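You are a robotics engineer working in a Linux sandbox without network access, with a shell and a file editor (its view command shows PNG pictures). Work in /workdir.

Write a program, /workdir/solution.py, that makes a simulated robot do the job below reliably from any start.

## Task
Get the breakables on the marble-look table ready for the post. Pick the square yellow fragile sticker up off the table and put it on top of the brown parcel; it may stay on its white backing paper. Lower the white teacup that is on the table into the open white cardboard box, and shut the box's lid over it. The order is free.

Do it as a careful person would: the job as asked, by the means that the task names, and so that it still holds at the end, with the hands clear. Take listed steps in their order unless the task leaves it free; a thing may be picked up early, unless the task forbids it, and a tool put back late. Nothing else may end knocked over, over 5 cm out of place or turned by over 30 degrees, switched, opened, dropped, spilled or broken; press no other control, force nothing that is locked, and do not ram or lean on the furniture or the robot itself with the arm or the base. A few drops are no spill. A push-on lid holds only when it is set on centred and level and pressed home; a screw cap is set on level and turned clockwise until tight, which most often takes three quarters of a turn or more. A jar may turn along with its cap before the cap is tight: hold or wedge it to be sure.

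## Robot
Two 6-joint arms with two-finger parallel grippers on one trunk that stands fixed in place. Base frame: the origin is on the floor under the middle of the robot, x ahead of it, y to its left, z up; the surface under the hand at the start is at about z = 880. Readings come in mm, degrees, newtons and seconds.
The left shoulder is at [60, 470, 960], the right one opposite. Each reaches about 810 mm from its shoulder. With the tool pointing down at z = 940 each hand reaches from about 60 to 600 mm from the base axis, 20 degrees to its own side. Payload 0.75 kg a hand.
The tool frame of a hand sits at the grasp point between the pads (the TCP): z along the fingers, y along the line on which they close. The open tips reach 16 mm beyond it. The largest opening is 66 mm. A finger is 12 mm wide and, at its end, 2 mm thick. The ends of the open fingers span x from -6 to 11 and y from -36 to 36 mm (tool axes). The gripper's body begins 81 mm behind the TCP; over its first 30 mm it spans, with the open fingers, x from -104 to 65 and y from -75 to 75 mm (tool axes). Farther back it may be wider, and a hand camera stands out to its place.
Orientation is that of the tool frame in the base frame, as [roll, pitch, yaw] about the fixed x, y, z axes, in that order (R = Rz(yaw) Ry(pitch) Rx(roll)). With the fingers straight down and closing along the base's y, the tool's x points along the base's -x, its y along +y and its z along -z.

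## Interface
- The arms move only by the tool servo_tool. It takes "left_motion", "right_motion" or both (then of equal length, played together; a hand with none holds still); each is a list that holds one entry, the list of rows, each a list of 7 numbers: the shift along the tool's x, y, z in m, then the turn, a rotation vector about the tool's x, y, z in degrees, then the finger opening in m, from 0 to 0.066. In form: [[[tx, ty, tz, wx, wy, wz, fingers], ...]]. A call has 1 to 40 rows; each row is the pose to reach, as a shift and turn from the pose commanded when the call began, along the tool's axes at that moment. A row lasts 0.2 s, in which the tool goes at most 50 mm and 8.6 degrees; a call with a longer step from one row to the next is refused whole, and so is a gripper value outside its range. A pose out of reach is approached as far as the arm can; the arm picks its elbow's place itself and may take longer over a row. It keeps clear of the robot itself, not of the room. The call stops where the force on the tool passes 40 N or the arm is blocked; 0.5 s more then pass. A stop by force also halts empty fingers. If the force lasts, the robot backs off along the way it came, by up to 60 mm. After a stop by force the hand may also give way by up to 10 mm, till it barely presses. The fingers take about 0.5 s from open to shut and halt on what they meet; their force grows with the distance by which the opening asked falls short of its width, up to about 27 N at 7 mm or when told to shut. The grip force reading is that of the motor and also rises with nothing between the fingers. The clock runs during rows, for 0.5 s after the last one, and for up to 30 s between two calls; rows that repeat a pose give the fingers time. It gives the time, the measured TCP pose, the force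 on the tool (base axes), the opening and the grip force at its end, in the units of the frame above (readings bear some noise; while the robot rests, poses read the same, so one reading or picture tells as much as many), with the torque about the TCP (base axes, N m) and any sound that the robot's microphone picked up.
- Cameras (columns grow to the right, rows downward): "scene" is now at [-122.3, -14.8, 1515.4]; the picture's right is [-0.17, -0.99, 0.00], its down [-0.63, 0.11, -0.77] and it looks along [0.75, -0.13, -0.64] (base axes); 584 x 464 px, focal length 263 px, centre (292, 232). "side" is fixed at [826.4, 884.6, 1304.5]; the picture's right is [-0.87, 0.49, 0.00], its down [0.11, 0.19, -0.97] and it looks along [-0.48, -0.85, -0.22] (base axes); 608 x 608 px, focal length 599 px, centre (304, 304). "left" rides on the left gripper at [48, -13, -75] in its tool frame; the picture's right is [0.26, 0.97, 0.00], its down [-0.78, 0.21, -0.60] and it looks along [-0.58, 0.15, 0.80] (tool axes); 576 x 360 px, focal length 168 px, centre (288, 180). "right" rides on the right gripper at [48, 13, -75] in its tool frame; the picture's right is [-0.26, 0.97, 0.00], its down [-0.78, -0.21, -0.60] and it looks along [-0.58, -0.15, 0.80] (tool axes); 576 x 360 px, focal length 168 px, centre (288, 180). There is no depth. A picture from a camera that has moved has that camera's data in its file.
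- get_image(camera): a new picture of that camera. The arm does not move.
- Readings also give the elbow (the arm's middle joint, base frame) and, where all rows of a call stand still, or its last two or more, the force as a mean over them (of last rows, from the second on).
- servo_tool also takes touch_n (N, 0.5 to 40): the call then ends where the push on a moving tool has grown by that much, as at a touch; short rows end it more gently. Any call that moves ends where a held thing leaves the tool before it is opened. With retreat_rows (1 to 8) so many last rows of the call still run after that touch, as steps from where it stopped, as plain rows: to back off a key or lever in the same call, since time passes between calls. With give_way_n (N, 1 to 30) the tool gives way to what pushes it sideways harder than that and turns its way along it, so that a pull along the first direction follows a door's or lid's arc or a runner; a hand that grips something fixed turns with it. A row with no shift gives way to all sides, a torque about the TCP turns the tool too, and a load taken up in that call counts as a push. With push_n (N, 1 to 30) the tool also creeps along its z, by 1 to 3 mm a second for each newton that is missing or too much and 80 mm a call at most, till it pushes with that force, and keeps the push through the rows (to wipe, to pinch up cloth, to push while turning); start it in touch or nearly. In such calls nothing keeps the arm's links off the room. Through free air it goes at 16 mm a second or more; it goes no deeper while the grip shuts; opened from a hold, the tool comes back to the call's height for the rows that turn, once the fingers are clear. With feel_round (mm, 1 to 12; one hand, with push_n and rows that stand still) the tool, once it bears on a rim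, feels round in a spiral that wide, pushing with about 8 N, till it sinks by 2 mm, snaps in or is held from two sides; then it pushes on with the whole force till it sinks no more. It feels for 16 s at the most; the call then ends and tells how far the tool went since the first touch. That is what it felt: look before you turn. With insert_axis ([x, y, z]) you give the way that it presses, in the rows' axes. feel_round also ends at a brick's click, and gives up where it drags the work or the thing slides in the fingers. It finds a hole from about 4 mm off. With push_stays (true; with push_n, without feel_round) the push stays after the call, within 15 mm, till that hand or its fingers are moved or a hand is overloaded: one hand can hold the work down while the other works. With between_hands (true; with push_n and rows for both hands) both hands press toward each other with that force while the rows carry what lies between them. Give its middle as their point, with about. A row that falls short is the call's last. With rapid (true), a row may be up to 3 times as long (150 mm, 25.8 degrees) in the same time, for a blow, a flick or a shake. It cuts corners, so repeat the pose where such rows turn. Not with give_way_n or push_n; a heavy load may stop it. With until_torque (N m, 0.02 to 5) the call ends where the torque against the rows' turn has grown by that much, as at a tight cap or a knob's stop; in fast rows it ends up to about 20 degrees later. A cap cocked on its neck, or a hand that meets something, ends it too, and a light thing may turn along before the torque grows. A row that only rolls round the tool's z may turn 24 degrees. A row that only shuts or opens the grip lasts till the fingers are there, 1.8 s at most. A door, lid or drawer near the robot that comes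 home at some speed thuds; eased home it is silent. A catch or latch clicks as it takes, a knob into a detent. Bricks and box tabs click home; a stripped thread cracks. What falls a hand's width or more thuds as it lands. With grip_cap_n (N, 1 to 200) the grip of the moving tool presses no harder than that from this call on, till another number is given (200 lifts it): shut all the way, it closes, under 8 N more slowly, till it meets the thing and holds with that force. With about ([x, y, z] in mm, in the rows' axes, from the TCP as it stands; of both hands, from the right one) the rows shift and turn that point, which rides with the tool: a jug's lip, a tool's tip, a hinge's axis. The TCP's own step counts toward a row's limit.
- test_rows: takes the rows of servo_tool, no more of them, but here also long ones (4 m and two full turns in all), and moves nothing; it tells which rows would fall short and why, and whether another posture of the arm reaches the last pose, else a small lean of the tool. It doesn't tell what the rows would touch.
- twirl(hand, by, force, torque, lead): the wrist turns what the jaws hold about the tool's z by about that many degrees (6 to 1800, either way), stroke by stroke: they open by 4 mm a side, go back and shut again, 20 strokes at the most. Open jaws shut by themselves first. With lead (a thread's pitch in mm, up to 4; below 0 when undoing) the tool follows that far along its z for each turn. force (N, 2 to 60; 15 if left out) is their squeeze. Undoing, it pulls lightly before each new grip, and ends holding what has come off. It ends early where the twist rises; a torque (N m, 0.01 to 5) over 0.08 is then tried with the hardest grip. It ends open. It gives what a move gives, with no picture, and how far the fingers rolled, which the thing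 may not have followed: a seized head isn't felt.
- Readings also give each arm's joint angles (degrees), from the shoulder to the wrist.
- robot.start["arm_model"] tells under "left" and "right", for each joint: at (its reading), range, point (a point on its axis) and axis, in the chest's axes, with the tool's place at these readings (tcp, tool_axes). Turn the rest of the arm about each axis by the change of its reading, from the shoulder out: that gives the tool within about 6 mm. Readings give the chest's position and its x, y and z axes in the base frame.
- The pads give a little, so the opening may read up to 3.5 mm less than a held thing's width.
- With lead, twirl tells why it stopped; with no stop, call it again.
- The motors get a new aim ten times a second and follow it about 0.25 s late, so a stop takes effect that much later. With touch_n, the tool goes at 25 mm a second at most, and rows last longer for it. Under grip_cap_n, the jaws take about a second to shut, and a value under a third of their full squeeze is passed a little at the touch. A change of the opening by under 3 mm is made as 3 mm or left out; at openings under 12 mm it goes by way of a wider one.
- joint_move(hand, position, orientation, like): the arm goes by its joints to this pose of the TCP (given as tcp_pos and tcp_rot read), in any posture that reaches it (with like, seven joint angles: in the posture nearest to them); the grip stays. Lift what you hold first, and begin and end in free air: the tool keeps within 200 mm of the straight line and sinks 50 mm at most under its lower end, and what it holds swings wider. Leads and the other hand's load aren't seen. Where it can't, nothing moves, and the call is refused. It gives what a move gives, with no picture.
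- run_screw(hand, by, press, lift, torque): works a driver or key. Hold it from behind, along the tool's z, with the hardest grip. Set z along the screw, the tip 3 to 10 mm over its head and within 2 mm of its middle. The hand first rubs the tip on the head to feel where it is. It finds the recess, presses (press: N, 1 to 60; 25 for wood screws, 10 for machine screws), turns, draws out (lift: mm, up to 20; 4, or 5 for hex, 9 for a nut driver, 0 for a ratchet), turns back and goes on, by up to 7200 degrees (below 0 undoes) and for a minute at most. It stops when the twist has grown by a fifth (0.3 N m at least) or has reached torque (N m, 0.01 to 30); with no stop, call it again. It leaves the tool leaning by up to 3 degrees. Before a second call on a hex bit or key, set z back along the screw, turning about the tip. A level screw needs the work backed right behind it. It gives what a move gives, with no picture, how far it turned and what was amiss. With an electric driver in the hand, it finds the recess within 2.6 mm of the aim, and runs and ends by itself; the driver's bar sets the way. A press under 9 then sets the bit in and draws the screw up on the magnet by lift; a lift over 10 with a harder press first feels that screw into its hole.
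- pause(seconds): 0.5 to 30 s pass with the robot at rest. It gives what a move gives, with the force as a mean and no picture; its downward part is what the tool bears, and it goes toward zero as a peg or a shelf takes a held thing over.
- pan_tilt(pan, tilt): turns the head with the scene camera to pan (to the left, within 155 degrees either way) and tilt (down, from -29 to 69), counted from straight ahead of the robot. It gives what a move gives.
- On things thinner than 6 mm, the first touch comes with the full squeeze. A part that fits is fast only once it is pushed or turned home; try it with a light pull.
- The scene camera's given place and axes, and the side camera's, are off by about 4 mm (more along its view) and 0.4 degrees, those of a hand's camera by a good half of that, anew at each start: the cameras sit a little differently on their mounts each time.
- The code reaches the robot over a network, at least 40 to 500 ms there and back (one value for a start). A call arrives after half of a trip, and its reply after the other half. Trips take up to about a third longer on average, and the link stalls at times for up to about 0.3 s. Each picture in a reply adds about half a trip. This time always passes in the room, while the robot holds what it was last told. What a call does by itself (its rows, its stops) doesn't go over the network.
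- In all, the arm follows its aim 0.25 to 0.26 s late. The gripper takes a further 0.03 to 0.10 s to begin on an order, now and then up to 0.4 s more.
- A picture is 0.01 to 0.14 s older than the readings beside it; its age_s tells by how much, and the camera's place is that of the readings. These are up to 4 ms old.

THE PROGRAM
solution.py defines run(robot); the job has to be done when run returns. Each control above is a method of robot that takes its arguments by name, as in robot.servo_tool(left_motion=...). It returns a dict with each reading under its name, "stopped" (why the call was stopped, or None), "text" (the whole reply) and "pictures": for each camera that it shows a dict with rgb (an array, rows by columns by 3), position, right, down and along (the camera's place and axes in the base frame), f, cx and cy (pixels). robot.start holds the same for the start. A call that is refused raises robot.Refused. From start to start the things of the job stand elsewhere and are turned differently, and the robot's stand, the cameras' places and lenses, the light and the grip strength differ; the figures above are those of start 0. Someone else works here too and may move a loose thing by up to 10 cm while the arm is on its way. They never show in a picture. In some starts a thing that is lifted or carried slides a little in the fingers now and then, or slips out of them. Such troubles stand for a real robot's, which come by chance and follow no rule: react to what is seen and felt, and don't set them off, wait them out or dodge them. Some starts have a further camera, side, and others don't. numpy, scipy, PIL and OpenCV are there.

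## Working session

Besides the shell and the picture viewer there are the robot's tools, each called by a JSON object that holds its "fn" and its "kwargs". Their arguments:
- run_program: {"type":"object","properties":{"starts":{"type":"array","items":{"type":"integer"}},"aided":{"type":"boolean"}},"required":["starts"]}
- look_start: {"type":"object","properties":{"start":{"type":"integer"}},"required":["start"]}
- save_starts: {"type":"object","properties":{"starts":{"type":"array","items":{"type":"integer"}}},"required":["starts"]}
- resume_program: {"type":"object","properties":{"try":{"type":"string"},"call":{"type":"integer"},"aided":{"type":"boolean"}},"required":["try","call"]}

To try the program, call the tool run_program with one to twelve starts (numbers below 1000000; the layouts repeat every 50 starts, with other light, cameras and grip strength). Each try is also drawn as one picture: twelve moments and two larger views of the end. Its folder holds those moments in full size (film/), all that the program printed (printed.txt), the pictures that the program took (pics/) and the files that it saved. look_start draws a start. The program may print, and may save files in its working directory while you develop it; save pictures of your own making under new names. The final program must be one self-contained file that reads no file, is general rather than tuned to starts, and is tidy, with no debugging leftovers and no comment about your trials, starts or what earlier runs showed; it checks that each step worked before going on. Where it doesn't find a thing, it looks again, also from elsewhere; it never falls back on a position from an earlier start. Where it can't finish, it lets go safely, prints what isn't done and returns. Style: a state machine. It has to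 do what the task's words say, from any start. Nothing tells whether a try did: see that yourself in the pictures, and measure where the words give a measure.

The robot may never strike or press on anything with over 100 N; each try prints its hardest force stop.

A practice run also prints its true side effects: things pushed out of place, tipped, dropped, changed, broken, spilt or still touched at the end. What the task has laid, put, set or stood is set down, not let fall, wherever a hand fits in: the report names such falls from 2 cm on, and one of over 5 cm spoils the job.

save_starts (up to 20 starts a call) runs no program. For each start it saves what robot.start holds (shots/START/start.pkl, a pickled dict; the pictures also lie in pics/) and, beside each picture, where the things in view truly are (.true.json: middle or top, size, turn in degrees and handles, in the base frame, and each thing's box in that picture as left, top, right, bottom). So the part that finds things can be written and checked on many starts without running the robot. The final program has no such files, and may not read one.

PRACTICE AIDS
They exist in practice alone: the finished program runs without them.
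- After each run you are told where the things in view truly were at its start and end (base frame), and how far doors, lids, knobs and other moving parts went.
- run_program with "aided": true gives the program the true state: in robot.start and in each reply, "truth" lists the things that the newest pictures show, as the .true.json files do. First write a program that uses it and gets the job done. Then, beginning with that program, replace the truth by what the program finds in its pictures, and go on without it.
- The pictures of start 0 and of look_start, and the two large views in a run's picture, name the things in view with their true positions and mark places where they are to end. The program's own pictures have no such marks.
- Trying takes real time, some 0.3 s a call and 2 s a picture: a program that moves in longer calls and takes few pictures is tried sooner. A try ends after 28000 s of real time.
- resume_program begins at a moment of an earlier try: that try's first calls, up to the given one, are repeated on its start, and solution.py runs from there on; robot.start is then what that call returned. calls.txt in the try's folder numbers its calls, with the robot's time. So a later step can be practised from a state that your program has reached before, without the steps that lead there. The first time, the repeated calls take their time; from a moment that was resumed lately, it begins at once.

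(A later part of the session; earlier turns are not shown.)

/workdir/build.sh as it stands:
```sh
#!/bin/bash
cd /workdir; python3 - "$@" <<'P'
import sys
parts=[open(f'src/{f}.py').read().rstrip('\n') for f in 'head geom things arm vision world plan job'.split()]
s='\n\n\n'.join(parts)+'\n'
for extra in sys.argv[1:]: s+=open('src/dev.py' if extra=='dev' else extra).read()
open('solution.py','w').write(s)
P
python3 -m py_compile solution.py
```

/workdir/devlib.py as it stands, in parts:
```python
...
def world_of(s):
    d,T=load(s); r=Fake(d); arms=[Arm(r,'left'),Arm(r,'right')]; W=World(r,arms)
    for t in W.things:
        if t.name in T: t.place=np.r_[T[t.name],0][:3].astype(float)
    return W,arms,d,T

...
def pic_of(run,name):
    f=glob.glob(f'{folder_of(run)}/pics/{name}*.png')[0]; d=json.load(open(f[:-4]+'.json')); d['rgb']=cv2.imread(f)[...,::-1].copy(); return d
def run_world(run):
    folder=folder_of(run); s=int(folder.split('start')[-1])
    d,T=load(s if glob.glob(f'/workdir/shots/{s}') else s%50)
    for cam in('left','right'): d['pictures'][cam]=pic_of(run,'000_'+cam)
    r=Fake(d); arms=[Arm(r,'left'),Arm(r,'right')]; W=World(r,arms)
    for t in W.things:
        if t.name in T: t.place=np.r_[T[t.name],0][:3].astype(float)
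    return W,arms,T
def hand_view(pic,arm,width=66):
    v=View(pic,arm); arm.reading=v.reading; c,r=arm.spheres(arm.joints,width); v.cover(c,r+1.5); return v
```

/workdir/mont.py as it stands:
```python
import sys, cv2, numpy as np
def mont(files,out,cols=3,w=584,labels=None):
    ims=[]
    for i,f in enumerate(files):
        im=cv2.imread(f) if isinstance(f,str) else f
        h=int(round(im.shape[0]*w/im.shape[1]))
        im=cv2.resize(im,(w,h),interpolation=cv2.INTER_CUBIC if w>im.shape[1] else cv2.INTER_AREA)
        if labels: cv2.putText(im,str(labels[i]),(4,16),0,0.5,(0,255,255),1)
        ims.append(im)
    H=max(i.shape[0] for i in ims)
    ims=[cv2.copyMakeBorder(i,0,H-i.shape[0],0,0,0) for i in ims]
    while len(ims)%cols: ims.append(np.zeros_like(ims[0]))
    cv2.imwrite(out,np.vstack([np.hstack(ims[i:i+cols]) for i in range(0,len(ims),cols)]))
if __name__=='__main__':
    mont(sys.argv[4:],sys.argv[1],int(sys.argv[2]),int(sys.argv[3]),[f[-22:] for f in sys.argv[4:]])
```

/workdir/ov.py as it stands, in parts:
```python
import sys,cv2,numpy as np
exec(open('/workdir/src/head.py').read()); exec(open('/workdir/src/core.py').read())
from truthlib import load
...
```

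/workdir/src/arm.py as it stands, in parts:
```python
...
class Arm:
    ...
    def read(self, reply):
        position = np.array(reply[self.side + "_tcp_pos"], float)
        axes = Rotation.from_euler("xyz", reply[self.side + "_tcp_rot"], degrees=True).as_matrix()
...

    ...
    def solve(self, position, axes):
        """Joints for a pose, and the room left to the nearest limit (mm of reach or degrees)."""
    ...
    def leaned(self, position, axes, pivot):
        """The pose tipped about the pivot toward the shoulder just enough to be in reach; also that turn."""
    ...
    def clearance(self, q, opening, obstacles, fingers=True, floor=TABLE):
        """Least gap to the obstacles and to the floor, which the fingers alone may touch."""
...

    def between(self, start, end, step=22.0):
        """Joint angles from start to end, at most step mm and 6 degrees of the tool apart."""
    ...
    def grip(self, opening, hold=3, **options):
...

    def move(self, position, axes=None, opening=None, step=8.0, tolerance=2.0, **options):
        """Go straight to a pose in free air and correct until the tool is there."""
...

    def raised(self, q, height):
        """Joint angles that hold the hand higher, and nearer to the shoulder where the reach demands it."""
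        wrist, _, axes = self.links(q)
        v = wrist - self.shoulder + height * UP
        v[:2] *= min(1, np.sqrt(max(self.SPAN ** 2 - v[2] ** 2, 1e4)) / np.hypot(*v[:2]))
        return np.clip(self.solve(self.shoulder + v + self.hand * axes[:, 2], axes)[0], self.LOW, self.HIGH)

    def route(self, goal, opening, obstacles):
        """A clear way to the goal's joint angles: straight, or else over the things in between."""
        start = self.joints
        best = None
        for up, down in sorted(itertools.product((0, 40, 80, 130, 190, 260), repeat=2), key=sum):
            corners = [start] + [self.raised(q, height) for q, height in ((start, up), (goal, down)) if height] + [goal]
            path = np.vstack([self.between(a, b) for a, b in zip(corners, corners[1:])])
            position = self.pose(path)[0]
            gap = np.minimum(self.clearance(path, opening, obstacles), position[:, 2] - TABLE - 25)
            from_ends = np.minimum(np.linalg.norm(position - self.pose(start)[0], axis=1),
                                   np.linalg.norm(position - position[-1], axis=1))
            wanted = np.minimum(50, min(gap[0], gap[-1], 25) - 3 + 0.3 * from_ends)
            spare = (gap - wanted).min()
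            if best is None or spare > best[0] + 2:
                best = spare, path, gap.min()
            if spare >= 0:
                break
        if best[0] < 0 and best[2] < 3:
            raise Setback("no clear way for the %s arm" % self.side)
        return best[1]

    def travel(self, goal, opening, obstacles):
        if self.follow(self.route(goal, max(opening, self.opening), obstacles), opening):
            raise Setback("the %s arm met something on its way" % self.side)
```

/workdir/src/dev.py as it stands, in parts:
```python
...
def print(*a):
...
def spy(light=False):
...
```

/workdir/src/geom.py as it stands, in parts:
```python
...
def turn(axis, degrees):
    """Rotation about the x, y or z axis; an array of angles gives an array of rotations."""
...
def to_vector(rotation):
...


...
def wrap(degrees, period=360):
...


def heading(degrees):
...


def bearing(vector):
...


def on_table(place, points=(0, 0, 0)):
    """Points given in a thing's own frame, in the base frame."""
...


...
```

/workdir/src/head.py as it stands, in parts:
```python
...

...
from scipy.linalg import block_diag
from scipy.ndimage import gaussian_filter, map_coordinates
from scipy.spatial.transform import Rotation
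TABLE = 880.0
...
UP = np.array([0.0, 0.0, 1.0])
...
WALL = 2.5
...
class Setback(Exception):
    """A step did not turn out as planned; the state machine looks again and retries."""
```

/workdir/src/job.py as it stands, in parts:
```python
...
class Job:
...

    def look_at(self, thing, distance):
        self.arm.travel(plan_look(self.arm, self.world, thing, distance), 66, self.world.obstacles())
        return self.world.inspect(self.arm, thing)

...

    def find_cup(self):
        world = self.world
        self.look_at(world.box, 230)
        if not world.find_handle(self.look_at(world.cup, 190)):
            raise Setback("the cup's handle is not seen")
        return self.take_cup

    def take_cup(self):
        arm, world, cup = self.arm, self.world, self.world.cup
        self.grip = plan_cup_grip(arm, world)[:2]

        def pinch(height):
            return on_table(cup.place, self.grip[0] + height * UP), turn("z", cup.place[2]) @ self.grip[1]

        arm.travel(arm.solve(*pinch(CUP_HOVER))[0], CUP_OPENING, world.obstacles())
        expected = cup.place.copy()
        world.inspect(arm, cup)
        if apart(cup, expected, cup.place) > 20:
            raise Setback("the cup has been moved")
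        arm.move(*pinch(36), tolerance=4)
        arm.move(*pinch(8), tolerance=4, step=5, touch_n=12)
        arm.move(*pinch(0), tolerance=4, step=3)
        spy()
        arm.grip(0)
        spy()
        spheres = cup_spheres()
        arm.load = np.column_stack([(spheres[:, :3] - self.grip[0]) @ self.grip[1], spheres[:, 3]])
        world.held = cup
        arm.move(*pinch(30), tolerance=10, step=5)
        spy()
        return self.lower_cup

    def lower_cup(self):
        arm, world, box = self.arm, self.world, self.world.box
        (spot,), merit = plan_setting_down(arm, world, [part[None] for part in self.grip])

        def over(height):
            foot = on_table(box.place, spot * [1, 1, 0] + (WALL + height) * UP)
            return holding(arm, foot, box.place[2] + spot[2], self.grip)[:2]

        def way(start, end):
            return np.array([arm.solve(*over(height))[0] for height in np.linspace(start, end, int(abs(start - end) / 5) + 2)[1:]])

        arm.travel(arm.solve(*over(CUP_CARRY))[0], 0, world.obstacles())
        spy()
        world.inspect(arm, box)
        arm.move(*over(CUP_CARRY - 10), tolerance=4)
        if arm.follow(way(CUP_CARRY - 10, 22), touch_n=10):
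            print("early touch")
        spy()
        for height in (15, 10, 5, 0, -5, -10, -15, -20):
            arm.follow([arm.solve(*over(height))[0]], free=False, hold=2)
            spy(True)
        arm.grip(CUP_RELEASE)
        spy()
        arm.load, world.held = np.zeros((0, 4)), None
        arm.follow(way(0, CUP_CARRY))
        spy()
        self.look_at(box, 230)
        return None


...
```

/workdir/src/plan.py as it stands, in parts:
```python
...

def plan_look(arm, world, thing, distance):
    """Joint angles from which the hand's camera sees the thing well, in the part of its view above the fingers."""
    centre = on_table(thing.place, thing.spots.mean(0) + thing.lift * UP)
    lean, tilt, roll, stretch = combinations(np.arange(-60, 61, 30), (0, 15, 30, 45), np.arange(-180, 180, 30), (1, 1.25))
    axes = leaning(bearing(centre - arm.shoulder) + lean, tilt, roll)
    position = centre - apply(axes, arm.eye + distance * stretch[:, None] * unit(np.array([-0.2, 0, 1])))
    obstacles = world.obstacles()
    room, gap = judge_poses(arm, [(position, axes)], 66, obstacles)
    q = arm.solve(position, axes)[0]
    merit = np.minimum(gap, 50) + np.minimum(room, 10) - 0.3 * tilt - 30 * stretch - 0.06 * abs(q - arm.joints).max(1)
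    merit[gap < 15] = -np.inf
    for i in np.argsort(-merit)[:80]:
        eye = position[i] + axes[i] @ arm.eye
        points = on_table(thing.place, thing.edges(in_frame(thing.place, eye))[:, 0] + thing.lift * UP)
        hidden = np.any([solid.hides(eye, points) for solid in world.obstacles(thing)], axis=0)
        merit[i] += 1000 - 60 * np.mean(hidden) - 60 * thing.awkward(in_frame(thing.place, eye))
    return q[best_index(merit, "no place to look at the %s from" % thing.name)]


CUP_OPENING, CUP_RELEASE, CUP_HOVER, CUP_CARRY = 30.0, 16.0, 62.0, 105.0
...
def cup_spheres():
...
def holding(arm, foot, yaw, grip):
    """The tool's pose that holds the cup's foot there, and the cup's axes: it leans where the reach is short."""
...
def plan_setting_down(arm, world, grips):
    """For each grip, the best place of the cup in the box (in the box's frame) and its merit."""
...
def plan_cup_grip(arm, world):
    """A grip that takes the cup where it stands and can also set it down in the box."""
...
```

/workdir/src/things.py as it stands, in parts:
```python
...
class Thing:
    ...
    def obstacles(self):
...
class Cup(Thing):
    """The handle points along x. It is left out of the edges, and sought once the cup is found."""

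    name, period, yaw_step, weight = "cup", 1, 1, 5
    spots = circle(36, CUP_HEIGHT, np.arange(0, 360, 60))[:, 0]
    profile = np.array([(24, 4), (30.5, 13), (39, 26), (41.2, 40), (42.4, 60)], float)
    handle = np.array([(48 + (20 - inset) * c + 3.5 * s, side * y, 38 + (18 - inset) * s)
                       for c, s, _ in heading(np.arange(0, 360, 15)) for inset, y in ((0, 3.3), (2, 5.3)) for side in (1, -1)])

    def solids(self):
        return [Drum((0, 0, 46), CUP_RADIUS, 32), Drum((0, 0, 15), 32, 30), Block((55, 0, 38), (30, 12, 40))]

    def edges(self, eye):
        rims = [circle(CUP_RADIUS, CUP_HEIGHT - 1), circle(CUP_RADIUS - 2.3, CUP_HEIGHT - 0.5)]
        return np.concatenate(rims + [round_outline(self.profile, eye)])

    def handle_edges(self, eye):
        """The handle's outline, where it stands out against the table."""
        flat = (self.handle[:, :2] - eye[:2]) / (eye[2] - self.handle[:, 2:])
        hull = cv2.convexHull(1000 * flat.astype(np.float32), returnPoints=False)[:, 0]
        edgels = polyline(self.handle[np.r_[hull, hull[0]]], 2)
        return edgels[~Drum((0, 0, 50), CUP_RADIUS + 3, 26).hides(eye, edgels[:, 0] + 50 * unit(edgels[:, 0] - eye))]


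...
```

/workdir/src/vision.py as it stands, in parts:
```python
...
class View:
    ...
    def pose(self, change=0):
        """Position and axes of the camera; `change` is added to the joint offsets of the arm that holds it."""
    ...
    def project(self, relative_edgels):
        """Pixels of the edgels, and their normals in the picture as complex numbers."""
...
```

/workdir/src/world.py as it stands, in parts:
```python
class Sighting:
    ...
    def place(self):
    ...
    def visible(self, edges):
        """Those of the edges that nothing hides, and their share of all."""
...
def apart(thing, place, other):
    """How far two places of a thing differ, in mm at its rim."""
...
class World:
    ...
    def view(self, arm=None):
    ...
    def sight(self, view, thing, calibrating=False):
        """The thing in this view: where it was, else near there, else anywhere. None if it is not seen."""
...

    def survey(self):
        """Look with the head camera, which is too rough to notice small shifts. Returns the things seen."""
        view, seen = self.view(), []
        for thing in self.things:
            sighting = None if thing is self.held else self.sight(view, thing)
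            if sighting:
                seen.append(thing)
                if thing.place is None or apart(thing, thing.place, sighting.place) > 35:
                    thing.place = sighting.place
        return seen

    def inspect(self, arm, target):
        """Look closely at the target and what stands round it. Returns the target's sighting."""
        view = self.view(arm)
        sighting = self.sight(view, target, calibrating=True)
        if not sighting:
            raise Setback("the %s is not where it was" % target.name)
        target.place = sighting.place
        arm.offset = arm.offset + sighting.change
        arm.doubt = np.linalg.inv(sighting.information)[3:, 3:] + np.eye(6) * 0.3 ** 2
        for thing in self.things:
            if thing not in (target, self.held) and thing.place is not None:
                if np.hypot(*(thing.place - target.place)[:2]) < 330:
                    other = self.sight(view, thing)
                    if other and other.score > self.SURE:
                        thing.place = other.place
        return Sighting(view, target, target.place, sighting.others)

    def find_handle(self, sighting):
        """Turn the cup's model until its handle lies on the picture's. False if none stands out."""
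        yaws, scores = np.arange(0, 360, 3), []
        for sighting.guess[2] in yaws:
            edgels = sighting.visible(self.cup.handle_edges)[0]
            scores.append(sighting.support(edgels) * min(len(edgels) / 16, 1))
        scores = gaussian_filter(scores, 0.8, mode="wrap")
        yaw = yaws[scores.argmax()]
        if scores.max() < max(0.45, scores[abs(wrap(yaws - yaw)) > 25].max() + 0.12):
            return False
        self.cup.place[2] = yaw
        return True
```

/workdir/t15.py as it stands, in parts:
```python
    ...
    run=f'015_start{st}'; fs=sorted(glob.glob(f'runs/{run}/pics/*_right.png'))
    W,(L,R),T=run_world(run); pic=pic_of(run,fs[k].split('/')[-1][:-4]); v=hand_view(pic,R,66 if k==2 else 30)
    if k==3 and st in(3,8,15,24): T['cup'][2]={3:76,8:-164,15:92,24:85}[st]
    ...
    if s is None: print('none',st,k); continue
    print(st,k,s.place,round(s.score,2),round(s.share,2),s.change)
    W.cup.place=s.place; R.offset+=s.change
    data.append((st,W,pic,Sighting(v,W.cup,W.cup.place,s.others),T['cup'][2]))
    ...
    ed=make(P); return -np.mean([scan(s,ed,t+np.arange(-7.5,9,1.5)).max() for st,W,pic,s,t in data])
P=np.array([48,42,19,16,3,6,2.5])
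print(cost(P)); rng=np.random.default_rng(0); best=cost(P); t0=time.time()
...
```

View /workdir/tmp/a.png

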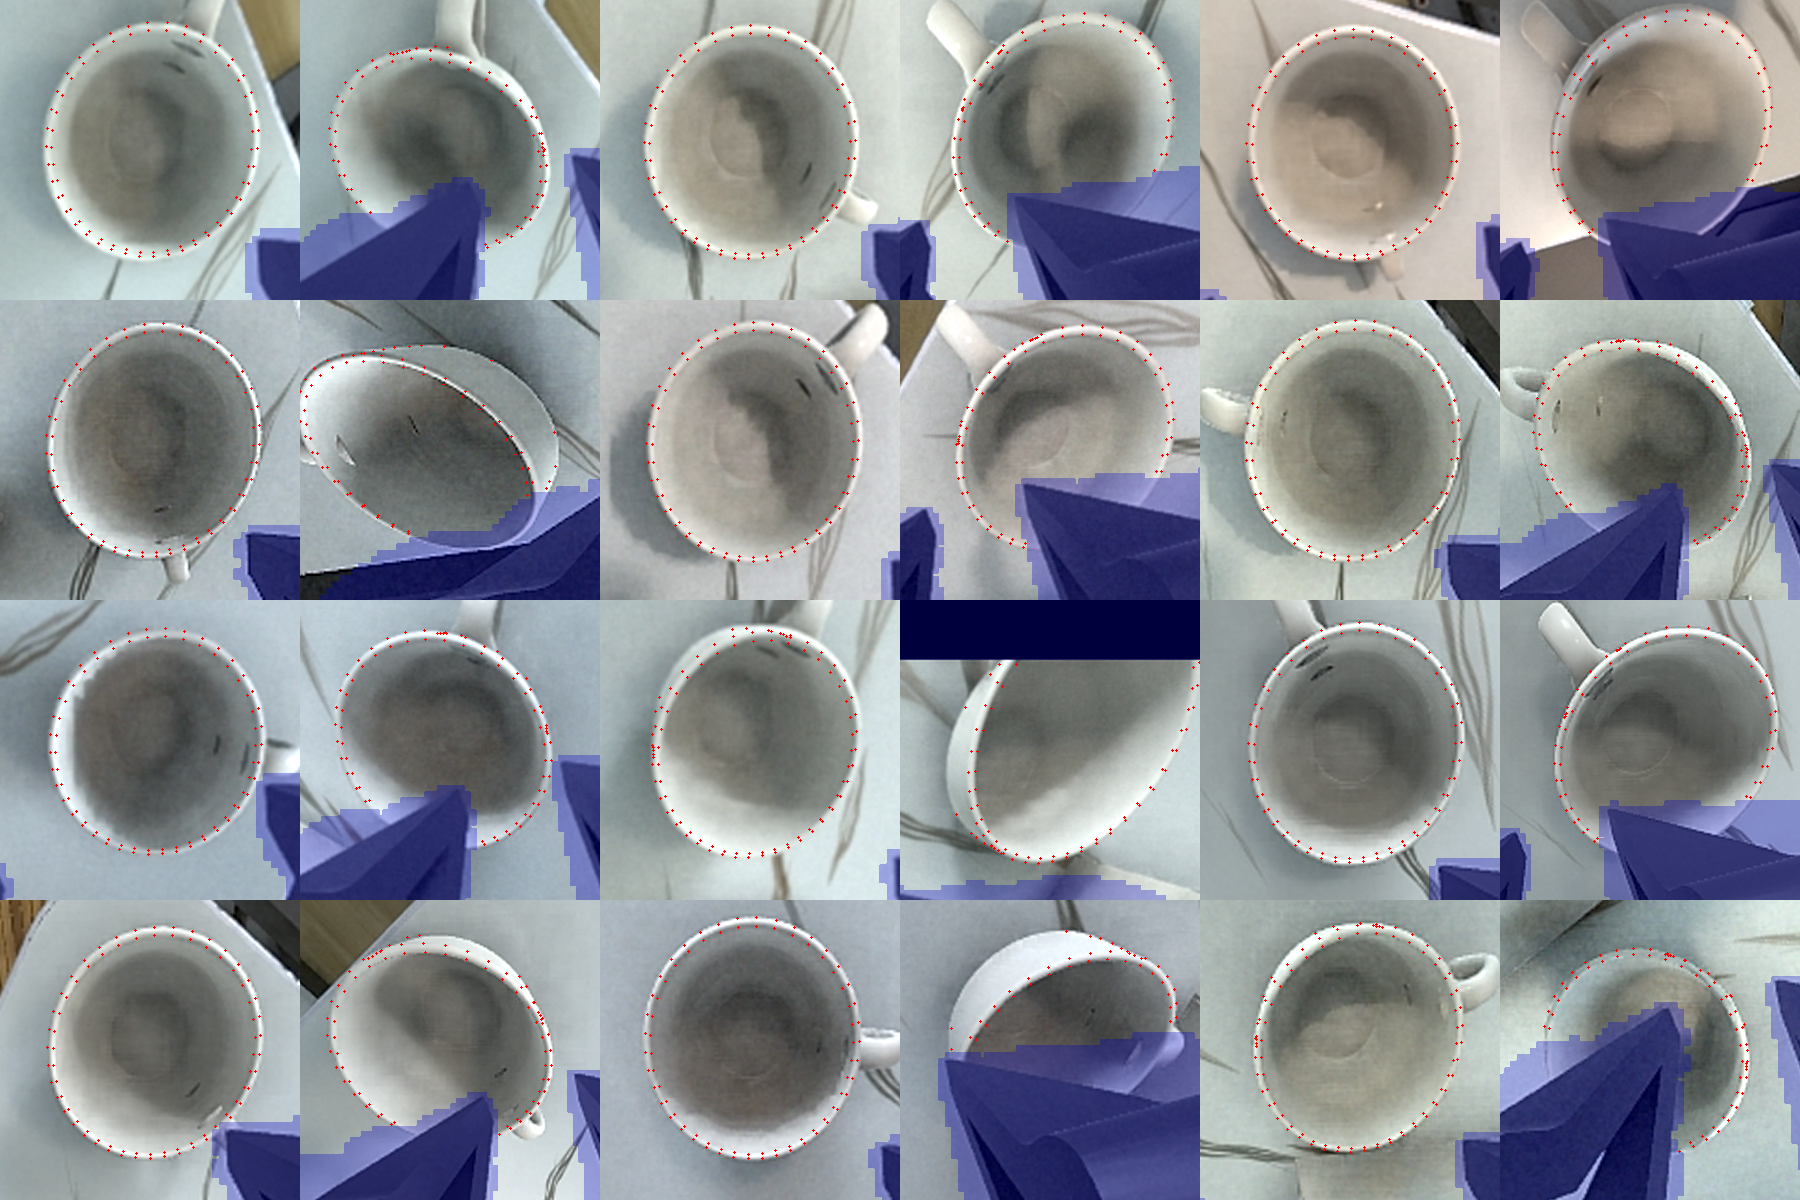

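```bash
cd /workdir; export OMP_NUM_THREADS=1; sed -i 's/rims = \[circle(CUP_RADIUS, CUP_HEIGHT - 1), circle(CUP_RADIUS - 2.3, CUP_HEIGHT - 0.5)\]/rims = [circle(CUP_RADIUS + 0.3, CUP_HEIGHT - 1), circle(CUP_RADIUS - 2, CUP_HEIGHT - 0.5)]/' src/things.py
python3 - <<'E'
s=open('t15.py').read()
s=s.replace("W,(L,R),T=run_world(run); pic=","W,(L,R),T=run_world(run); v=hand_view(pic_of(run,fs[1].split('/')[-1][:-4]),R); b=W.sight(v,W.box,True); R.offset+=b.change; R.doubt=np.linalg.inv(b.information)[3:,3:]+np.eye(6)*.3**2; pic=")
s=s.replace("    print(st,k,s.place,round(s.score,2),round(s.share,2),s.change)\n","").replace("P=np.array([48,42,19,16,3,6,2.5])","P=np.array([48,38,20,18,3.5,5.3,2])").replace('<240','<150')
open('t15.py','w').write(s)
E
python3 t15.py
```

```text
-0.45553452402023153
-0.5387527944846493 [47.  37.9 20.  19.1  2.5  5.3  2.2]
0 err 0.0 best 0.56 second 0.16
0 err 0.0 best 0.78 second 0.17
1 err 1.0 best 0.34 second 0.25
1 err 1.0 best 0.70 second 0.24
2 err 4.0 best 0.57 second 0.28
2 err 2.0 best 0.63 second 0.21
3 err 2.0 best 0.51 second 0.22
3 err 2.0 best 0.34 second 0.26
4 err -2.0 best 0.61 second 0.22
4 err -2.0 best 0.70 second 0.24
5 err 0.0 best 0.69 second 0.18
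5 err 2.0 best 0.65 second 0.19
7 err -1.0 best 0.25 second 0.23
7 err -1.0 best 0.75 second 0.20
8 err 0.0 best 0.57 second 0.28
8 err 154.0 best 0.18 second 0.17
11 err 0.0 best 0.70 second 0.29
11 err 0.0 best 0.61 second 0.15
15 err -113.0 best 0.20 second 0.18
15 err 0.0 best 0.57 second 0.25
24 err 3.0 best 0.65 second 0.18
24 err 19.0 best 0.29 second 0.18
26 err 1.0 best 0.62 second 0.24
26 err -93.0 best 0.23 second 0.20
```

```bash
cd /workdir; export OMP_NUM_THREADS=1; python3 - <<'E'
s=open('src/things.py').read()
s=s.replace("(48 + (20 - inset) * c + 3.5 * s, side * y, 38 + (18 - inset) * s)","(47 + (20 - inset) * c + 2.5 * s, side * y, 38 + (19 - inset) * s)").replace("((0, 3.3), (2, 5.3))","((0, 3.1), (2.2, 5.3))")
open('src/things.py','w').write(s)
s=open('src/world.py').read()
a=s.index('    def find_handle')
s=s[:a]+'''    def handle_votes(self, sighting, yaws):
        """For each direction, how well the view shows both flanks and the tip of the cup's handle there."""
        votes = []
        for sighting.guess[2] in yaws:
            relative = sighting.relative(sighting.visible(self.cup.handle_edges)[0])
            normal, support = sighting.view.project(relative)[1], sighting.view.support("all", relative)
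            part = np.digitize(np.angle(normal * np.conj(normal.sum()), deg=True), (-45, 45))
            shares = np.bincount(part, support, 3) / (np.bincount(part, minlength=3) + 1)
            votes.append(np.cbrt(np.prod(shares + 0.1)))
        return maximum_filter(votes, 3, mode="wrap") + 0.1 * np.array(votes)
'''
s=s.replace('''                if np.hypot(*(thing.place - target.place)[:2]) < 330:
                    other = self.sight(view, thing)
                    if other and other.score > self.SURE:
                        thing.place = other.place
''','''                distance = np.hypot(*(thing.place - target.place)[:2])
                other = self.sight(view, thing) if distance < 330 else None
                if other and other.score > self.SURE and (distance < 210 or apart(thing, thing.place, other.place) > 40):
                    thing.place = other.place
''')
open('src/world.py','w').write(s)
s=open('src/head.py').read()
s=s.replace("gaussian_filter, map_coordinates","gaussian_filter, map_coordinates, maximum_filter")
open('src/head.py','w').write(s)
s=open('src/plan.py').read()
s=s.replace('''def plan_look(arm, world, thing, distance):
    """Joint angles from which the hand's camera sees the thing well, in the part of its view above the fingers."""''','''def plan_look(arm, world, thing, distance, tried):
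    """Joint angles from which the hand's camera sees the thing well, and otherwise than from those tried."""''')
s=s.replace("    merit[gap < 15] = -np.inf\n","""    for other_position, other_axes in map(arm.pose, tried):
        spin = np.linalg.norm(to_vector(other_axes.T @ axes), axis=1)
        merit -= 0.4 * np.maximum(90 - spin, 0) + 0.2 * np.maximum(90 - np.linalg.norm(position - other_position, axis=1), 0)
    merit[gap < 15] = -np.inf
""")
open('src/plan.py','w').write(s)
s=open('src/job.py').read()
a=s.index('    def look_at'); b=s.index('    def survey')
s=s[:a]+'''    def looks(self, thing, distance, count=3):
        """Sightings of the thing by the hand's camera, each from another place."""
        tried = []
        for _ in range(count):
            tried.append(plan_look(self.arm, self.world, thing, distance, tried))
            self.arm.travel(tried[-1], 66, self.world.obstacles())
            sighting = self.world.inspect(self.arm, thing)
            if sighting:
                yield sighting
        raise Setback("the %s is not seen well enough" % thing.name)

'''+s[b:]
a=s.index('    def find_cup'); b=s.index('        spy()')
s=s[:a]+'''    def find_cup(self):
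        next(self.looks(self.world.box, 230))
        return self.find_handle

    def find_handle(self):
        yaws, votes = np.arange(0, 360, 2), 0
        for sighting in self.looks(self.world.cup, 190, 5):
            votes += self.world.handle_votes(sighting, yaws)
            yaw = yaws[votes.argmax()]
            if votes.max() > votes[abs(wrap(yaws - yaw)) > 20].max() + 0.22:
                self.world.cup.place[2] = yaw
                return self.take_cup

    def take_cup(self):
        arm, world, cup = self.arm, self.world, self.world.cup
        self.grip = plan_cup_grip(arm, world)[:2]
        print("grip", cup.place, bearing(self.grip[0]), self.grip[1][:, 2])

        def pinch(height):
            return on_table(cup.place, self.grip[0] + height * UP), turn("z", cup.place[2]) @ self.grip[1]

        arm.travel(arm.solve(*pinch(CUP_HOVER))[0], CUP_OPENING, world.obstacles())
        for height in (38, 8):
            expected = cup.place
            if not world.inspect(arm, cup):
                raise Setback("the cup is not where it was")
            if apart(cup, expected, cup.place) > 30:
                return self.find_handle
            arm.move(*pinch(height), tolerance=4, step=5, touch_n=14)
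        arm.move(*pinch(0), tolerance=4, step=3)
'''+s[b:]
s=s.replace("self.look_at(box, 230)","next(self.looks(box, 230))")
open('src/job.py','w').write(s)
s=open('src/world.py').read()
s=s.replace('''        if not sighting:
            raise Setback("the %s is not where it was" % target.name)
''','''        if not sighting:
            return None
''').replace("Returns the target's sighting.","Returns the target's sighting, or None.")
open('src/world.py','w').write(s)
E
./build.sh dev
```

```text
(no output)
```

{"fn": "run_program", "kwargs": {"starts": [39], "aided": true}}

```text
start 39: the program ran to its end; ended at 36 s after 20 calls; force stops 0; side effects: teacup is still touched; picture: runs/016_start39/film.png
truly, at the start (base frame, mm): fragile sticker middle [550.0, 70.0, 883.0], its own corners [[598.0, 121.0, 884.0], [500.0, 116.0, 895.0], [502.0, 19.0, 884.0], [601.0, 23.0, 893.0]], 100% lying open; small parcel middle [337.0, 55.0, 927.0], turned 61.0 degrees; teacup middle [323.0, -370.0, 911.0], turned -71.0 degrees; white mailer box top [559.0, -305.0, 882.0], turned 100.0 degrees; white mailer box lid middle [477.0, -319.0, 1033.0], turned to 105.0 degrees (shut 0.0, open 115.0); mailer box middle [559.0, -305.0, 917.0], turned 100.0 degrees
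truly, at the end (base frame, mm): fragile sticker middle [550.0, 70.0, 883.0], its own corners [[598.0, 121.0, 884.0], [500.0, 116.0, 895.0], [502.0, 19.0, 884.0], [601.0, 23.0, 893.0]], 100% lying open; small parcel middle [337.0, 55.0, 927.0], turned 61.0 degrees; teacup middle [318.0, -372.0, 937.0], turned -67.0 degrees; white mailer box top [559.0, -305.0, 882.0], turned 100.0 degrees; white mailer box lid middle [477.0, -319.0, 1033.0], turned to 105.0 degrees (shut 0.0, open 115.0); mailer box middle [559.0, -305.0, 917.0], turned 100.0 degrees
truly, parts that move: white mailer box lid turns from 0 (shut) to 115 (open) degrees: 105 at the start, 105 to 105 on the way, 105 at the end
setback: no clear way for the right arm
```

```bash
cd /workdir; cut -c1-230 runs/016*/log.txt
```

```text
eyes [array([-2.2,  1.3, -1.9]), array([-2. ,  1.1, -0.6])]
state: survey
  [r t: 3.5] n=14 p=[ 279.5 -468.6 1202.3] c=[-5.3 -1.6  1.4] q=[ -0.  -9.  71.   1. 117.   0.] F=[10.4  0.2 11.3] w=66.0  
   sight scene parcel [334.1  53.6  61.8] score 0.73 share 1.00 err [-2.9 -1.4  0.8] chg 0 0.7s
   sight scene box [ 559.9 -304.3  100.9] score 0.77 share 1.00 err [0.9 0.7 1.1] chg 0 3.7s
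   sight scene tape NONE None
   sight scene cup [ 321.7 -361.     0. ] score 0.84 share 1.00 err [ 2.9 -3.3  0. ] chg 0 0.1s
   sight scene sticker [542.9  70.7 137.5] score 0.85 share 0.79 err [-7.1  0.7  0.1] chg 0 0.3s
state: find_cup
  [r t: 16.4] n=34 p=[ 535.7 -333.6 1150.1] c=[ 0.6  4.3 -0.3] q=[  12.   39.   21.   10.  108. -152.] F=[-23.4  -5.7 -16.8] w=66.0  
   sight right box [ 559.1 -303.   102. ] score 0.94 share 0.82 err [0.1 2.  2.3] chg [-0.   0.2 -0.2 -0.5 -1.5 -0.4] 0.0s
   sight right cup [ 314.3 -362.7    0. ] score 0.84 share 0.39 err [-4.5 -5.   0. ] chg 0 0.0s
state: find_handle
  [r t: 20.7] n=16 p=[ 329.7 -346.2 1055.3] c=[-2.3 -0.8  2.1] q=[ 25.  -1.  93.  -0.  87. -88.] F=[12.1  4.9  5.6] w=66.0  
   sight right cup [ 319.9 -358.5    0. ] score 0.92 share 1.00 err [ 1.1 -0.8  0. ] chg [-0.  -0.1  0.2 -0.  -0.1  0.1] 0.0s
   sight right box [ 556.1 -303.    99.1] score 0.81 share 0.34 err [-3.   2.  -0.7] chg 0 0.0s
state: take_cup
grip [ 319.9 -358.5  288. ] -63.547235863355944 [-0.  0. -1.]
  [r t: 24.6] n=6 p=[ 290.7 -385.6  995.6] c=[-1.3 -2.7  0.7] q=[  19.  -11.  113.    1.   75. -120.] F=[10.  4.  4.] w=30.4  
   sight right cup [ 321.2 -358.5  288. ] score 0.88 share 0.81 err [ 2.5 -0.8 -0. ] chg [ 0.  -0.  -0.  -0.1 -0.   0.1] 0.0s
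   sight right box NONE [ 559.1 -305.    99.7]
  [r t: 26.8] n=5 p=[ 292.5 -387.5  971.2] c=[-1.2 -1.8 -4.6] q=[  18.   -9.  117.    2.   69. -121.] F=[0.8 0.6 6.8] w=30.4 {'touch_n': 14} 
   sight right cup [ 321.4 -359.9  288. ] score 0.85 share 0.77 err [ 2.6 -2.2  0. ] chg [ 0.   0.   0.  -0.1 -0.   0.1] 0.0s
   sight right box NONE [ 559.1 -305.    99.7]
  [r t: 29.1] n=6 p=[ 292.1 -388.9  940.6] c=[-1.2 -1.2 -4.1] q=[  18.   -7.  121.    2.   63. -121.] F=[ 2.  -0.5  6.2] w=30.4 {'touch_n': 14} 
  [r t: 30.4] n=3 p=[ 292.2 -387.8  932.3] c=[-1.2 -1.1 -3.4] q=[  18.   -6.  122.    2.   62. -121.] F=[ 0.1 -1.3  5.1] w=30.4  
   TRUTH teacup [323.0, -370.0, 911.0] yaw -71.0 tilt 0 z [880.0, 942.0] | box [559.0, -305.0, 917.0] yaw 100.0 tilt 0 z [880.0, 955.0] | sticker [550.0, 70.0, 883.0] yaw None tilt None z None | parcel [337.0, 55.0, 927.0] yaw 61.
  [r t: 32.6] n=4 p=[ 292.9 -387.   931.7] c=[-1.9 -2.  -2.8] q=[  19.   -6.  122.    2.   61. -120.] F=[ 2.9 -2.7  5.7] w=2.8  
   TRUTH teacup [321.0, -370.0, 911.0] yaw -68.0 tilt 0 z [880.0, 943.0] | box [559.0, -305.0, 917.0] yaw 100.0 tilt 0 z [880.0, 955.0] | sticker [550.0, 70.0, 883.0] yaw None tilt None z None | parcel [337.0, 55.0, 927.0] yaw 61.
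  [r t: 35.3] n=7 p=[ 290.4 -388.2  959.1] c=[ 2.2 -0.8  8. ] q=[  18.   -8.  119.    2.   68. -120.] F=[  0.7   2.2 -10.9] w=2.4  
   TRUTH teacup [318.0, -372.0, 937.0] yaw -67.0 tilt 5 z [900.0, 973.0] | box [559.0, -305.0, 917.0] yaw 100.0 tilt 0 z [880.0, 955.0] | sticker [550.0, 70.0, 883.0] yaw None tilt None z None | parcel [337.0, 55.0, 927.0] yaw 61.
state: lower_cup
setback: no clear way for the right arm
```

```bash
cd /workdir; export OMP_NUM_THREADS=1; cat > t17.py <<'E'
from devlib import *
for s in range(40):
    W,(L,R),d,T=world_of(s)
    try: g=plan_cup_grip(R,W)[:2]
    except Setback as e: print(s,e); continue
    sph=cup_spheres(); R.load=np.column_stack([(sph[:,:3]-g[0])@g[1],sph[:,3]])
    R.reading=R.solve(on_table(W.cup.place,g[0]+30*UP),turn('z',W.cup.place[2])@g[1])[0]; W.held=W.cup; R.load,ld=np.zeros((0,4)),R.load
    (spot,),m=plan_setting_down(R,W,[p[None] for p in g]); R.load=ld
    goal=R.solve(*holding(R,on_table(W.box.place,spot*[1,1,0]+(WALL+CUP_CARRY)*UP),W.box.place[2]+spot[2],g)[:2])[0]
    try:
        p=R.route(goal,0,W.obstacles()); gap=R.clearance(p,0,W.obstacles()); print(s,'ok n',len(p),'gap ends %.0f %.0f min %.0f'%(gap[0],gap[-1],gap.min()),'zmax %.0f'%R.pose(p)[0][:,2].max(), (goal-R.joints).round())
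    except Setback as e: print(s,e,R.joints,goal,R.clearance(np.array([R.joints,goal]),0,W.obstacles()))
E
python3 t17.py
```

```text
0 ok n 25 gap ends 51 35 min 17 zmax 1158 [ -7.  61. -97.   0.  35.  -8.]
1 ok n 49 gap ends 35 22 min 7 zmax 1182 [  10.   40.  -66.    5.   29. -152.]
2 ok n 62 gap ends 36 23 min 22 zmax 1233 [-44.  40. -66.   4.  21. 207.]
3 ok n 27 gap ends 48 31 min 31 zmax 1093 [-13.  26. -50.  -4.  26.  86.]
4 no clear way for the right arm [ 13.3  -9.  118.3   1.9  68.2  52.7] [ 14.   50.4  22.7   2.5 105.  -44.2] [30. 14.]
5 ok n 18 gap ends 50 35 min 34 zmax 1070 [ -1.  48. -85.   0.  36.  -0.]
6 ok n 31 gap ends 48 20 min 20 zmax 1094 [ 22.  38. -72. -23.  19. 141.]
7 ok n 17 gap ends 51 35 min 35 zmax 1093 [-27.  10. -30.   0.  17. -53.]
8 no clear way for the right arm [ 17.    7.1 102.6   2.8  68.9  28.1] [ 23.2  50.4  22.8   2.8  94.2 -51.6] [30.  12.1]
9 ok n 17 gap ends 50 35 min 35 zmax 1067 [  2.  45. -78.   2.  31.  53.]
10 ok n 62 gap ends 48 35 min 24 zmax 1093 [  24.   31.  -54.    1.   18. -249.]
11 ok n 35 gap ends 38 26 min 26 zmax 1119 [  5.  54. -90.  -6.  33. 151.]
12 no grip brings the cup into the box
13 ok n 18 gap ends 50 37 min 37 zmax 1066 [ 10.  45. -81.   2.  33.  31.]
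14 ok n 38 gap ends 50 36 min 11 zmax 1234 [-32.  48. -84.   4.  38.  88.]
15 no clear way for the right arm [ 36.1   2.3 108.5  10.6  61.3 -39.1] [31.7 52.3 22.7  1.8 83.3  9.2] [30.  12.2]
16 ok n 33 gap ends 50 26 min 26 zmax 1046 [ 23.  42. -75.   4.  38. 175.]
17 ok n 25 gap ends 44 24 min 24 zmax 1171 [ -6.  45. -77.  -1.  32.  22.]
18 ok n 38 gap ends 50 23 min 17 zmax 1316 [ -1.  47. -71.  -1.  24.  14.]
19 ok n 29 gap ends 50 37 min 36 zmax 1081 [-16.  39. -75.   5.  33.  97.]
20 ok n 53 gap ends 48 35 min 35 zmax 1093 [ -12.   17.  -39.   -2.   17. -237.]
21 ok n 18 gap ends 48 24 min 24 zmax 1093 [ 23.  20. -42.  -4.  23.  75.]
22 ok n 29 gap ends 50 16 min 16 zmax 1171 [-19.  59. -87.   0.  28.  -4.]
23 ok n 65 gap ends 48 21 min 21 zmax 1093 [  3.  25. -47.   0.  18. 288.]
24 no clear way for the right arm [ 35.7  21.9  84.5  11.   66.8 -44.8] [47.8 53.6 22.7  5.5 74.3 -4.1] [30.   9.4]
25 no clear way for the right arm [ 14.2   9.5 100.6  11.7  63.9 -49.1] [34.3 51.8 22.7 -1.3 87.4 21.7] [30.  14.4]
26 no clear way for the right arm [ 59.4  19.9  90.1 -24.9  74.9 -67.3] [27.  51.4 22.7 22.7 97.8 65.2] [30.  36.3]
27 ok n 29 gap ends 50 35 min 35 zmax 1062 [ -1.  40. -69.   5.  29. 118.]
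28 ok n 27 gap ends 48 28 min 24 zmax 1172 [ -5.  37. -59.   2.  21. -41.]
29 ok n 36 gap ends 37 19 min 3 zmax 1306 [-15.  39. -73.   3.  27. -53.]
30 no clear way for the right arm [ 49.8   6.6 103.1  -0.   73.2 -90.2] [ 23.5  50.8  22.7   3.7 100.4  -7.1] [30.  14.5]
31 ok n 46 gap ends 50 35 min 30 zmax 1083 [  6.  58. -91.  -2.  39. 215.]
32 no clear way for the right arm [ 27.9 -23.3 129.2   2.   61.9 -23.1] [ 17.4  51.1  22.6 -10.8  96.   40.9] [30.  22.9]
33 ok n 42 gap ends 50 35 min 13 zmax 1223 [  5.  68. -99.   1.  37. 147.]
34 ok n 22 gap ends 42 24 min 24 zmax 1081 [  1.  57. -92.   1.  36. -14.]
35 ok n 29 gap ends 48 23 min 23 zmax 1093 [ 25.  30. -57.  -5.  24. 134.]
36 ok n 14 gap ends 50 35 min 35 zmax 1059 [-11.  36. -54.   2.  18. -48.]
37 ok n 33 gap ends 48 34 min 34 zmax 1093 [  -8.   34.  -58.    4.   20. -135.]
38 ok n 70 gap ends 32 37 min 32 zmax 1119 [-39.  28. -60.  15.  20. 273.]
39 no clear way for the right arm [ 33.   -4.5 114.4  -2.9  68.7 -24.9] [ 22.7  50.6  22.7  -3.4 102.8  16.9] [30.  17.7]
```

```bash
cd /workdir; export OMP_NUM_THREADS=1; python3 - <<'E'
s=open('src/arm.py').read()
a=s.index('    def raised'); b=s.index('    def route')
s=s[:a]+'''    def raised(self, q, height):
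        """Joint angles that hold the hand higher, and lean it where the reach demands that."""
        position, axes = self.pose(q)
        position = position + height * UP
        return np.clip(self.solve(*self.leaned(position, axes, position)[:2])[0], self.LOW, self.HIGH)

'''+s[b:]
open('src/arm.py','w').write(s)
E
python3 t17.py | awk '{ if ($2!="ok" || $10<14) print }'
```

```text
8 ok n 39 gap ends 45 12 min 12 zmax 1237 [  6.  43. -80.  -0.  25. -80.]
12 no grip brings the cup into the box
15 ok n 40 gap ends 51 12 min 12 zmax 1300 [ -4.  50. -86.  -9.  22.  48.]
24 ok n 36 gap ends 51 9 min 9 zmax 1300 [ 12.  32. -62.  -6.   7.  41.]
26 no clear way for the right arm [ 59.4  19.9  90.1 -24.9  74.9 -67.3] [27.  51.4 22.7 22.7 97.8 65.2] [30.  36.3]
```

```bash
cd /workdir; export OMP_NUM_THREADS=1; python3 - <<'E'
s=open('src/arm.py').read()
a=s.index('    def raised'); b=s.index('    def travel')
s=s[:a]+'''    def shifted(self, q, shift):
        """Joint angles that hold the hand elsewhere, and lean it where the reach demands that."""
        position, axes = self.pose(q)
        return np.clip(self.solve(*self.leaned(position + shift, axes, position + shift)[:2])[0], self.LOW, self.HIGH)

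    def route(self, goal, opening, obstacles):
        """A clear way to the goal's joint angles: straight, over the things, or first out from under one."""
        def gaps(path):
            return np.minimum(self.clearance(path, opening, obstacles), self.pose(path)[0][:, 2] - TABLE - 25)

        def way_out(q, aside, height):
            return [q] + [self.shifted(q, shift) for shift in (aside, aside + height * UP) if np.any(shift)]

        ends = np.array([self.joints, goal])
        least = min(*gaps(ends), 25) - 3
        asides = 50 * heading(np.arange(0, 360, 60)) + 25 * UP
        best = -np.inf, -np.inf, None
        for first, last in [(0, 0)] + [(aside, 0) for aside in asides] + [(0, aside) for aside in asides]:
            for up, down in sorted(itertools.product((0, 40, 80, 130, 190, 260), repeat=2), key=sum):
                corners = way_out(ends[0], first, up) + way_out(goal, last, down)[::-1]
                path = np.vstack([self.between(a, b) for a, b in zip(corners, corners[1:])])
                gap = gaps(path)
                from_ends = np.linalg.norm(self.pose(path)[0][:, None] - self.pose(ends)[0], axis=2).min(1)
                spare = (gap - np.minimum(50, least + 0.3 * from_ends)).min()
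                if spare >= 0:
                    return path
                if spare > best[0] + 2:
                    best = spare, gap.min(), path
            if best[1] >= min(least, 15):
                break
        if best[1] < min(least, 3):
            raise Setback("no clear way for the %s arm" % self.side)
        return best[2]

'''+s[b:]
open('src/arm.py','w').write(s)
s=open('src/plan.py').read()
s=s.replace("- 0.06 * abs(q - arm.joints).max(1)","- 0.1 * abs(q - arm.joints).max(1)")
open('src/plan.py','w').write(s)
E
python3 t17.py | awk '{ if ($2!="ok" || $10<18) print }'; ./build.sh dev
```

```text
2 ok n 63 gap ends 50 23 min 15 zmax 1231 [-44.  40. -66.   4.  21. 207.]
4 ok n 41 gap ends 51 14 min 14 zmax 1232 [  1.  59. -96.   1.  37. -97.]
8 ok n 39 gap ends 45 12 min 12 zmax 1237 [  6.  43. -80.  -0.  25. -80.]
12 no grip brings the cup into the box
15 ok n 40 gap ends 51 12 min 12 zmax 1300 [ -4.  50. -86.  -9.  22.  48.]
22 ok n 30 gap ends 50 16 min 16 zmax 1171 [-19.  59. -87.   0.  28.  -4.]
24 ok n 36 gap ends 51 9 min 9 zmax 1300 [ 12.  32. -62.  -6.   7.  41.]
25 ok n 39 gap ends 51 14 min 14 zmax 1300 [ 20.  42. -78. -13.  23.  71.]
30 ok n 48 gap ends 50 14 min 14 zmax 1301 [-26.  44. -80.   4.  27.  83.]
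```

{"fn": "run_program", "kwargs": {"starts": [39], "aided": true}}

```text
start 39: the program ran to its end; ended at 82 s after 53 calls; force stops 0; side effects: none; picture: runs/017_start39/film.png
truly, at the start (base frame, mm): fragile sticker middle [550.0, 70.0, 883.0], its own corners [[598.0, 121.0, 884.0], [500.0, 116.0, 895.0], [502.0, 19.0, 884.0], [601.0, 23.0, 893.0]], 100% lying open; small parcel middle [337.0, 55.0, 927.0], turned 61.0 degrees; teacup middle [323.0, -370.0, 911.0], turned -71.0 degrees; white mailer box top [559.0, -305.0, 882.0], turned 100.0 degrees; white mailer box lid middle [477.0, -319.0, 1033.0], turned to 105.0 degrees (shut 0.0, open 115.0); mailer box middle [559.0, -305.0, 917.0], turned 100.0 degrees
truly, at the end (base frame, mm): fragile sticker middle [550.0, 70.0, 883.0], its own corners [[598.0, 121.0, 884.0], [500.0, 116.0, 895.0], [502.0, 19.0, 884.0], [601.0, 23.0, 893.0]], 100% lying open; small parcel middle [337.0, 55.0, 927.0], turned 61.0 degrees; teacup middle [566.0, -293.0, 914.0], turned 106.0 degrees; white mailer box top [566.0, -306.0, 882.0], turned 100.0 degrees; white mailer box lid middle [482.0, -321.0, 1032.0], turned to 106.7 degrees (shut 0.0, open 115.0); mailer box middle [566.0, -306.0, 917.0], turned 100.0 degrees
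truly, parts that move: white mailer box lid turns from 0 (shut) to 115 (open) degrees: 105 at the start, 105 to 106.7 on the way, 106.7 at the end
```

```bash
cd /workdir; sed -n '/lower_cup/,$p' runs/017*/log.txt | sed 's/| sticker.*| lid/| lid/' | cut -c1-200
```

```text
state: lower_cup
  [r t: 51.3] n=63 p=[ 582.5 -279.6 1048.6] c=[-1.5 -2.  -2.1] q=[21. 51. 21. -1. 99. 69.] F=[3.5 1.  2.5] w=2.4  
   TRUTH teacup [548.0, -286.0, 1017.0] yaw 106.0 tilt 18 z [974.0, 1060.0] | box [559.0, -305.0, 917.0] yaw 100.0 tilt 0 z [880.0, 955.0] | lid 105.0
   sight right box [ 561.8 -309.8  101.1] score 0.74 share 0.25 err [ 2.7 -4.8  1.3] chg [ 0.2 -0.2  0.1 -0.5  0.1 -0.2] 0.0s
  [r t: 53.3] n=2 p=[ 581.8 -287.3 1037. ] c=[ 0.2 -0.5 -2.6] q=[20. 51. 23. -2. 98. 69.] F=[5.1 2.3 6.8] w=2.4  
  [r t: 54.5] n=15 p=[ 582.9 -288.3 1032.4] c=[0.2 0.3 1.8] q=[20. 52. 23. -1. 99. 69.] F=[-20.8  -7.8 -12. ] w=2.4 {'touch_n': 10} ["stopped in row 2 (right hand): the force on the tool changed by as
early touch
   TRUTH teacup [548.0, -294.0, 1004.0] yaw 105.0 tilt 16 z [961.0, 1046.0] | box [559.0, -305.0, 917.0] yaw 100.0 tilt 0 z [880.0, 955.0] | lid 105.1
  [r t: 56.6] n=3 p=[ 592.4 -287.7  959.6] c=[-0.9 -0.1 -7.5] q=[19. 60. 21. -1. 98. 69.] F=[5.  1.1 5.1] w=2.4  
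   TRUTH teacup [554.0, -294.0, 932.0] yaw 105.0 tilt 10 z [894.0, 970.0] | box [559.0, -305.0, 917.0] yaw 100.0 tilt 0 z [880.0, 955.0] | lid 105.1
  [r t: 58.2] n=3 p=[ 592.1 -287.1  954.9] c=[-1.1  1.9 -8.1] q=[19. 60. 22. -1. 97. 68.] F=[1.7 0.2 2.5] w=2.4  
   TRUTH teacup [554.0, -294.0, 927.0] yaw 105.0 tilt 9 z [889.0, 965.0] | box [559.0, -305.0, 917.0] yaw 100.0 tilt 0 z [880.0, 955.0] | lid 105.1
  [r t: 59.8] n=3 p=[ 592.1 -286.6  946. ] c=[-0.7  1.5 -4.5] q=[19. 62. 21. -1. 99. 68.] F=[-30.8 -11.2  -8.2] w=2.4  
   TRUTH teacup [553.0, -293.0, 919.0] yaw 105.0 tilt 8 z [882.0, 956.0] | box [559.0, -305.0, 917.0] yaw 100.0 tilt 0 z [880.0, 955.0] | lid 105.1
  [r t: 61.4] n=3 p=[ 592.4 -285.6  946.8] c=[-0.5  0.6 -5.2] q=[19. 62. 20. -1. 99. 68.] F=[-29.  -11.3  -8.3] w=2.4  
   TRUTH teacup [553.0, -292.0, 920.0] yaw 105.0 tilt 8 z [883.0, 957.0] | box [559.0, -305.0, 917.0] yaw 100.0 tilt 0 z [880.0, 955.0] | lid 105.1
  [r t: 63.0] n=3 p=[ 593.3 -284.6  942.3] c=[ -1.3  -0.3 -11.1] q=[19. 62. 21. -1. 98. 68.] F=[12.6  4.8  9.6] w=2.4  
   TRUTH teacup [554.0, -291.0, 916.0] yaw 105.0 tilt 7 z [880.0, 952.0] | box [559.0, -305.0, 917.0] yaw 100.0 tilt 0 z [880.0, 955.0] | lid 105.1
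  [r t: 64.6] n=3 p=[ 593.8 -283.9  941.3] c=[ -1.6  -0.6 -15.4] q=[20. 62. 21. -1. 97. 69.] F=[1.5 0.9 8.9] w=2.4  
   TRUTH teacup [555.0, -291.0, 916.0] yaw 105.0 tilt 6 z [880.0, 952.0] | box [559.0, -305.0, 917.0] yaw 100.0 tilt 0 z [880.0, 955.0] | lid 105.1
  [r t: 66.2] n=3 p=[ 594.7 -283.4  939.4] c=[ -2.2  -1.  -18.7] q=[20. 62. 22. -1. 97. 68.] F=[15.2  5.9 14.4] w=2.8  
   TRUTH teacup [555.0, -291.0, 915.0] yaw 105.0 tilt 4 z [880.0, 951.0] | box [559.0, -305.0, 917.0] yaw 100.0 tilt 0 z [880.0, 955.0] | lid 105.1
  [r t: 67.8] n=3 p=[ 595.9 -282.5  938. ] c=[ -3.   -2.  -22.5] q=[20. 62. 21. -1. 97. 68.] F=[-11.   -3.    7.8] w=3.2  
   TRUTH teacup [556.0, -290.0, 915.0] yaw 105.0 tilt 3 z [880.0, 949.0] | box [559.0, -305.0, 917.0] yaw 100.0 tilt 0 z [880.0, 955.0] | lid 105.1
  [r t: 69.8] n=4 p=[ 594.5 -283.1  926.8] c=[ -1.6  -1.4 -11.3] q=[20. 64. 21. -1. 97. 68.] F=[-7.  -1.3  3. ] w=16.0  
   TRUTH teacup [564.0, -292.0, 914.0] yaw 106.0 tilt 0 z [883.0, 945.0] | box [566.0, -305.0, 917.0] yaw 101.0 tilt 0 z [880.0, 955.0] | lid 106.2
  [r t: 75.5] n=22 p=[ 585.2 -288.8 1041.7] c=[-4.9  0.  16.1] q=[ 19.  53.  19.  -1. 100.  69.] F=[-0.8 -1.5 -7.8] w=16.0  
   TRUTH teacup [566.0, -293.0, 914.0] yaw 106.0 tilt 0 z [883.0, 945.0] | box [566.0, -306.0, 917.0] yaw 100.0 tilt 0 z [880.0, 955.0] | lid 106.7
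  [r t: 81.6] n=23 p=[ 512.9 -341.6 1164.8] c=[-8.3  0.6  5.6] q=[ 12.  30.  34.   9. 102. 118.] F=[22.9  4.8 13.7] w=64.0  
   sight right box [ 561.  -310.4  101.8] score 0.91 share 0.96 err [-5.  -5.2  1.4] chg [ 0.  -0.1 -0.2 -0.1  0.5  0. ] 0.0s
   sight right cup NONE [ 569.6 -305.5  106. ]
```

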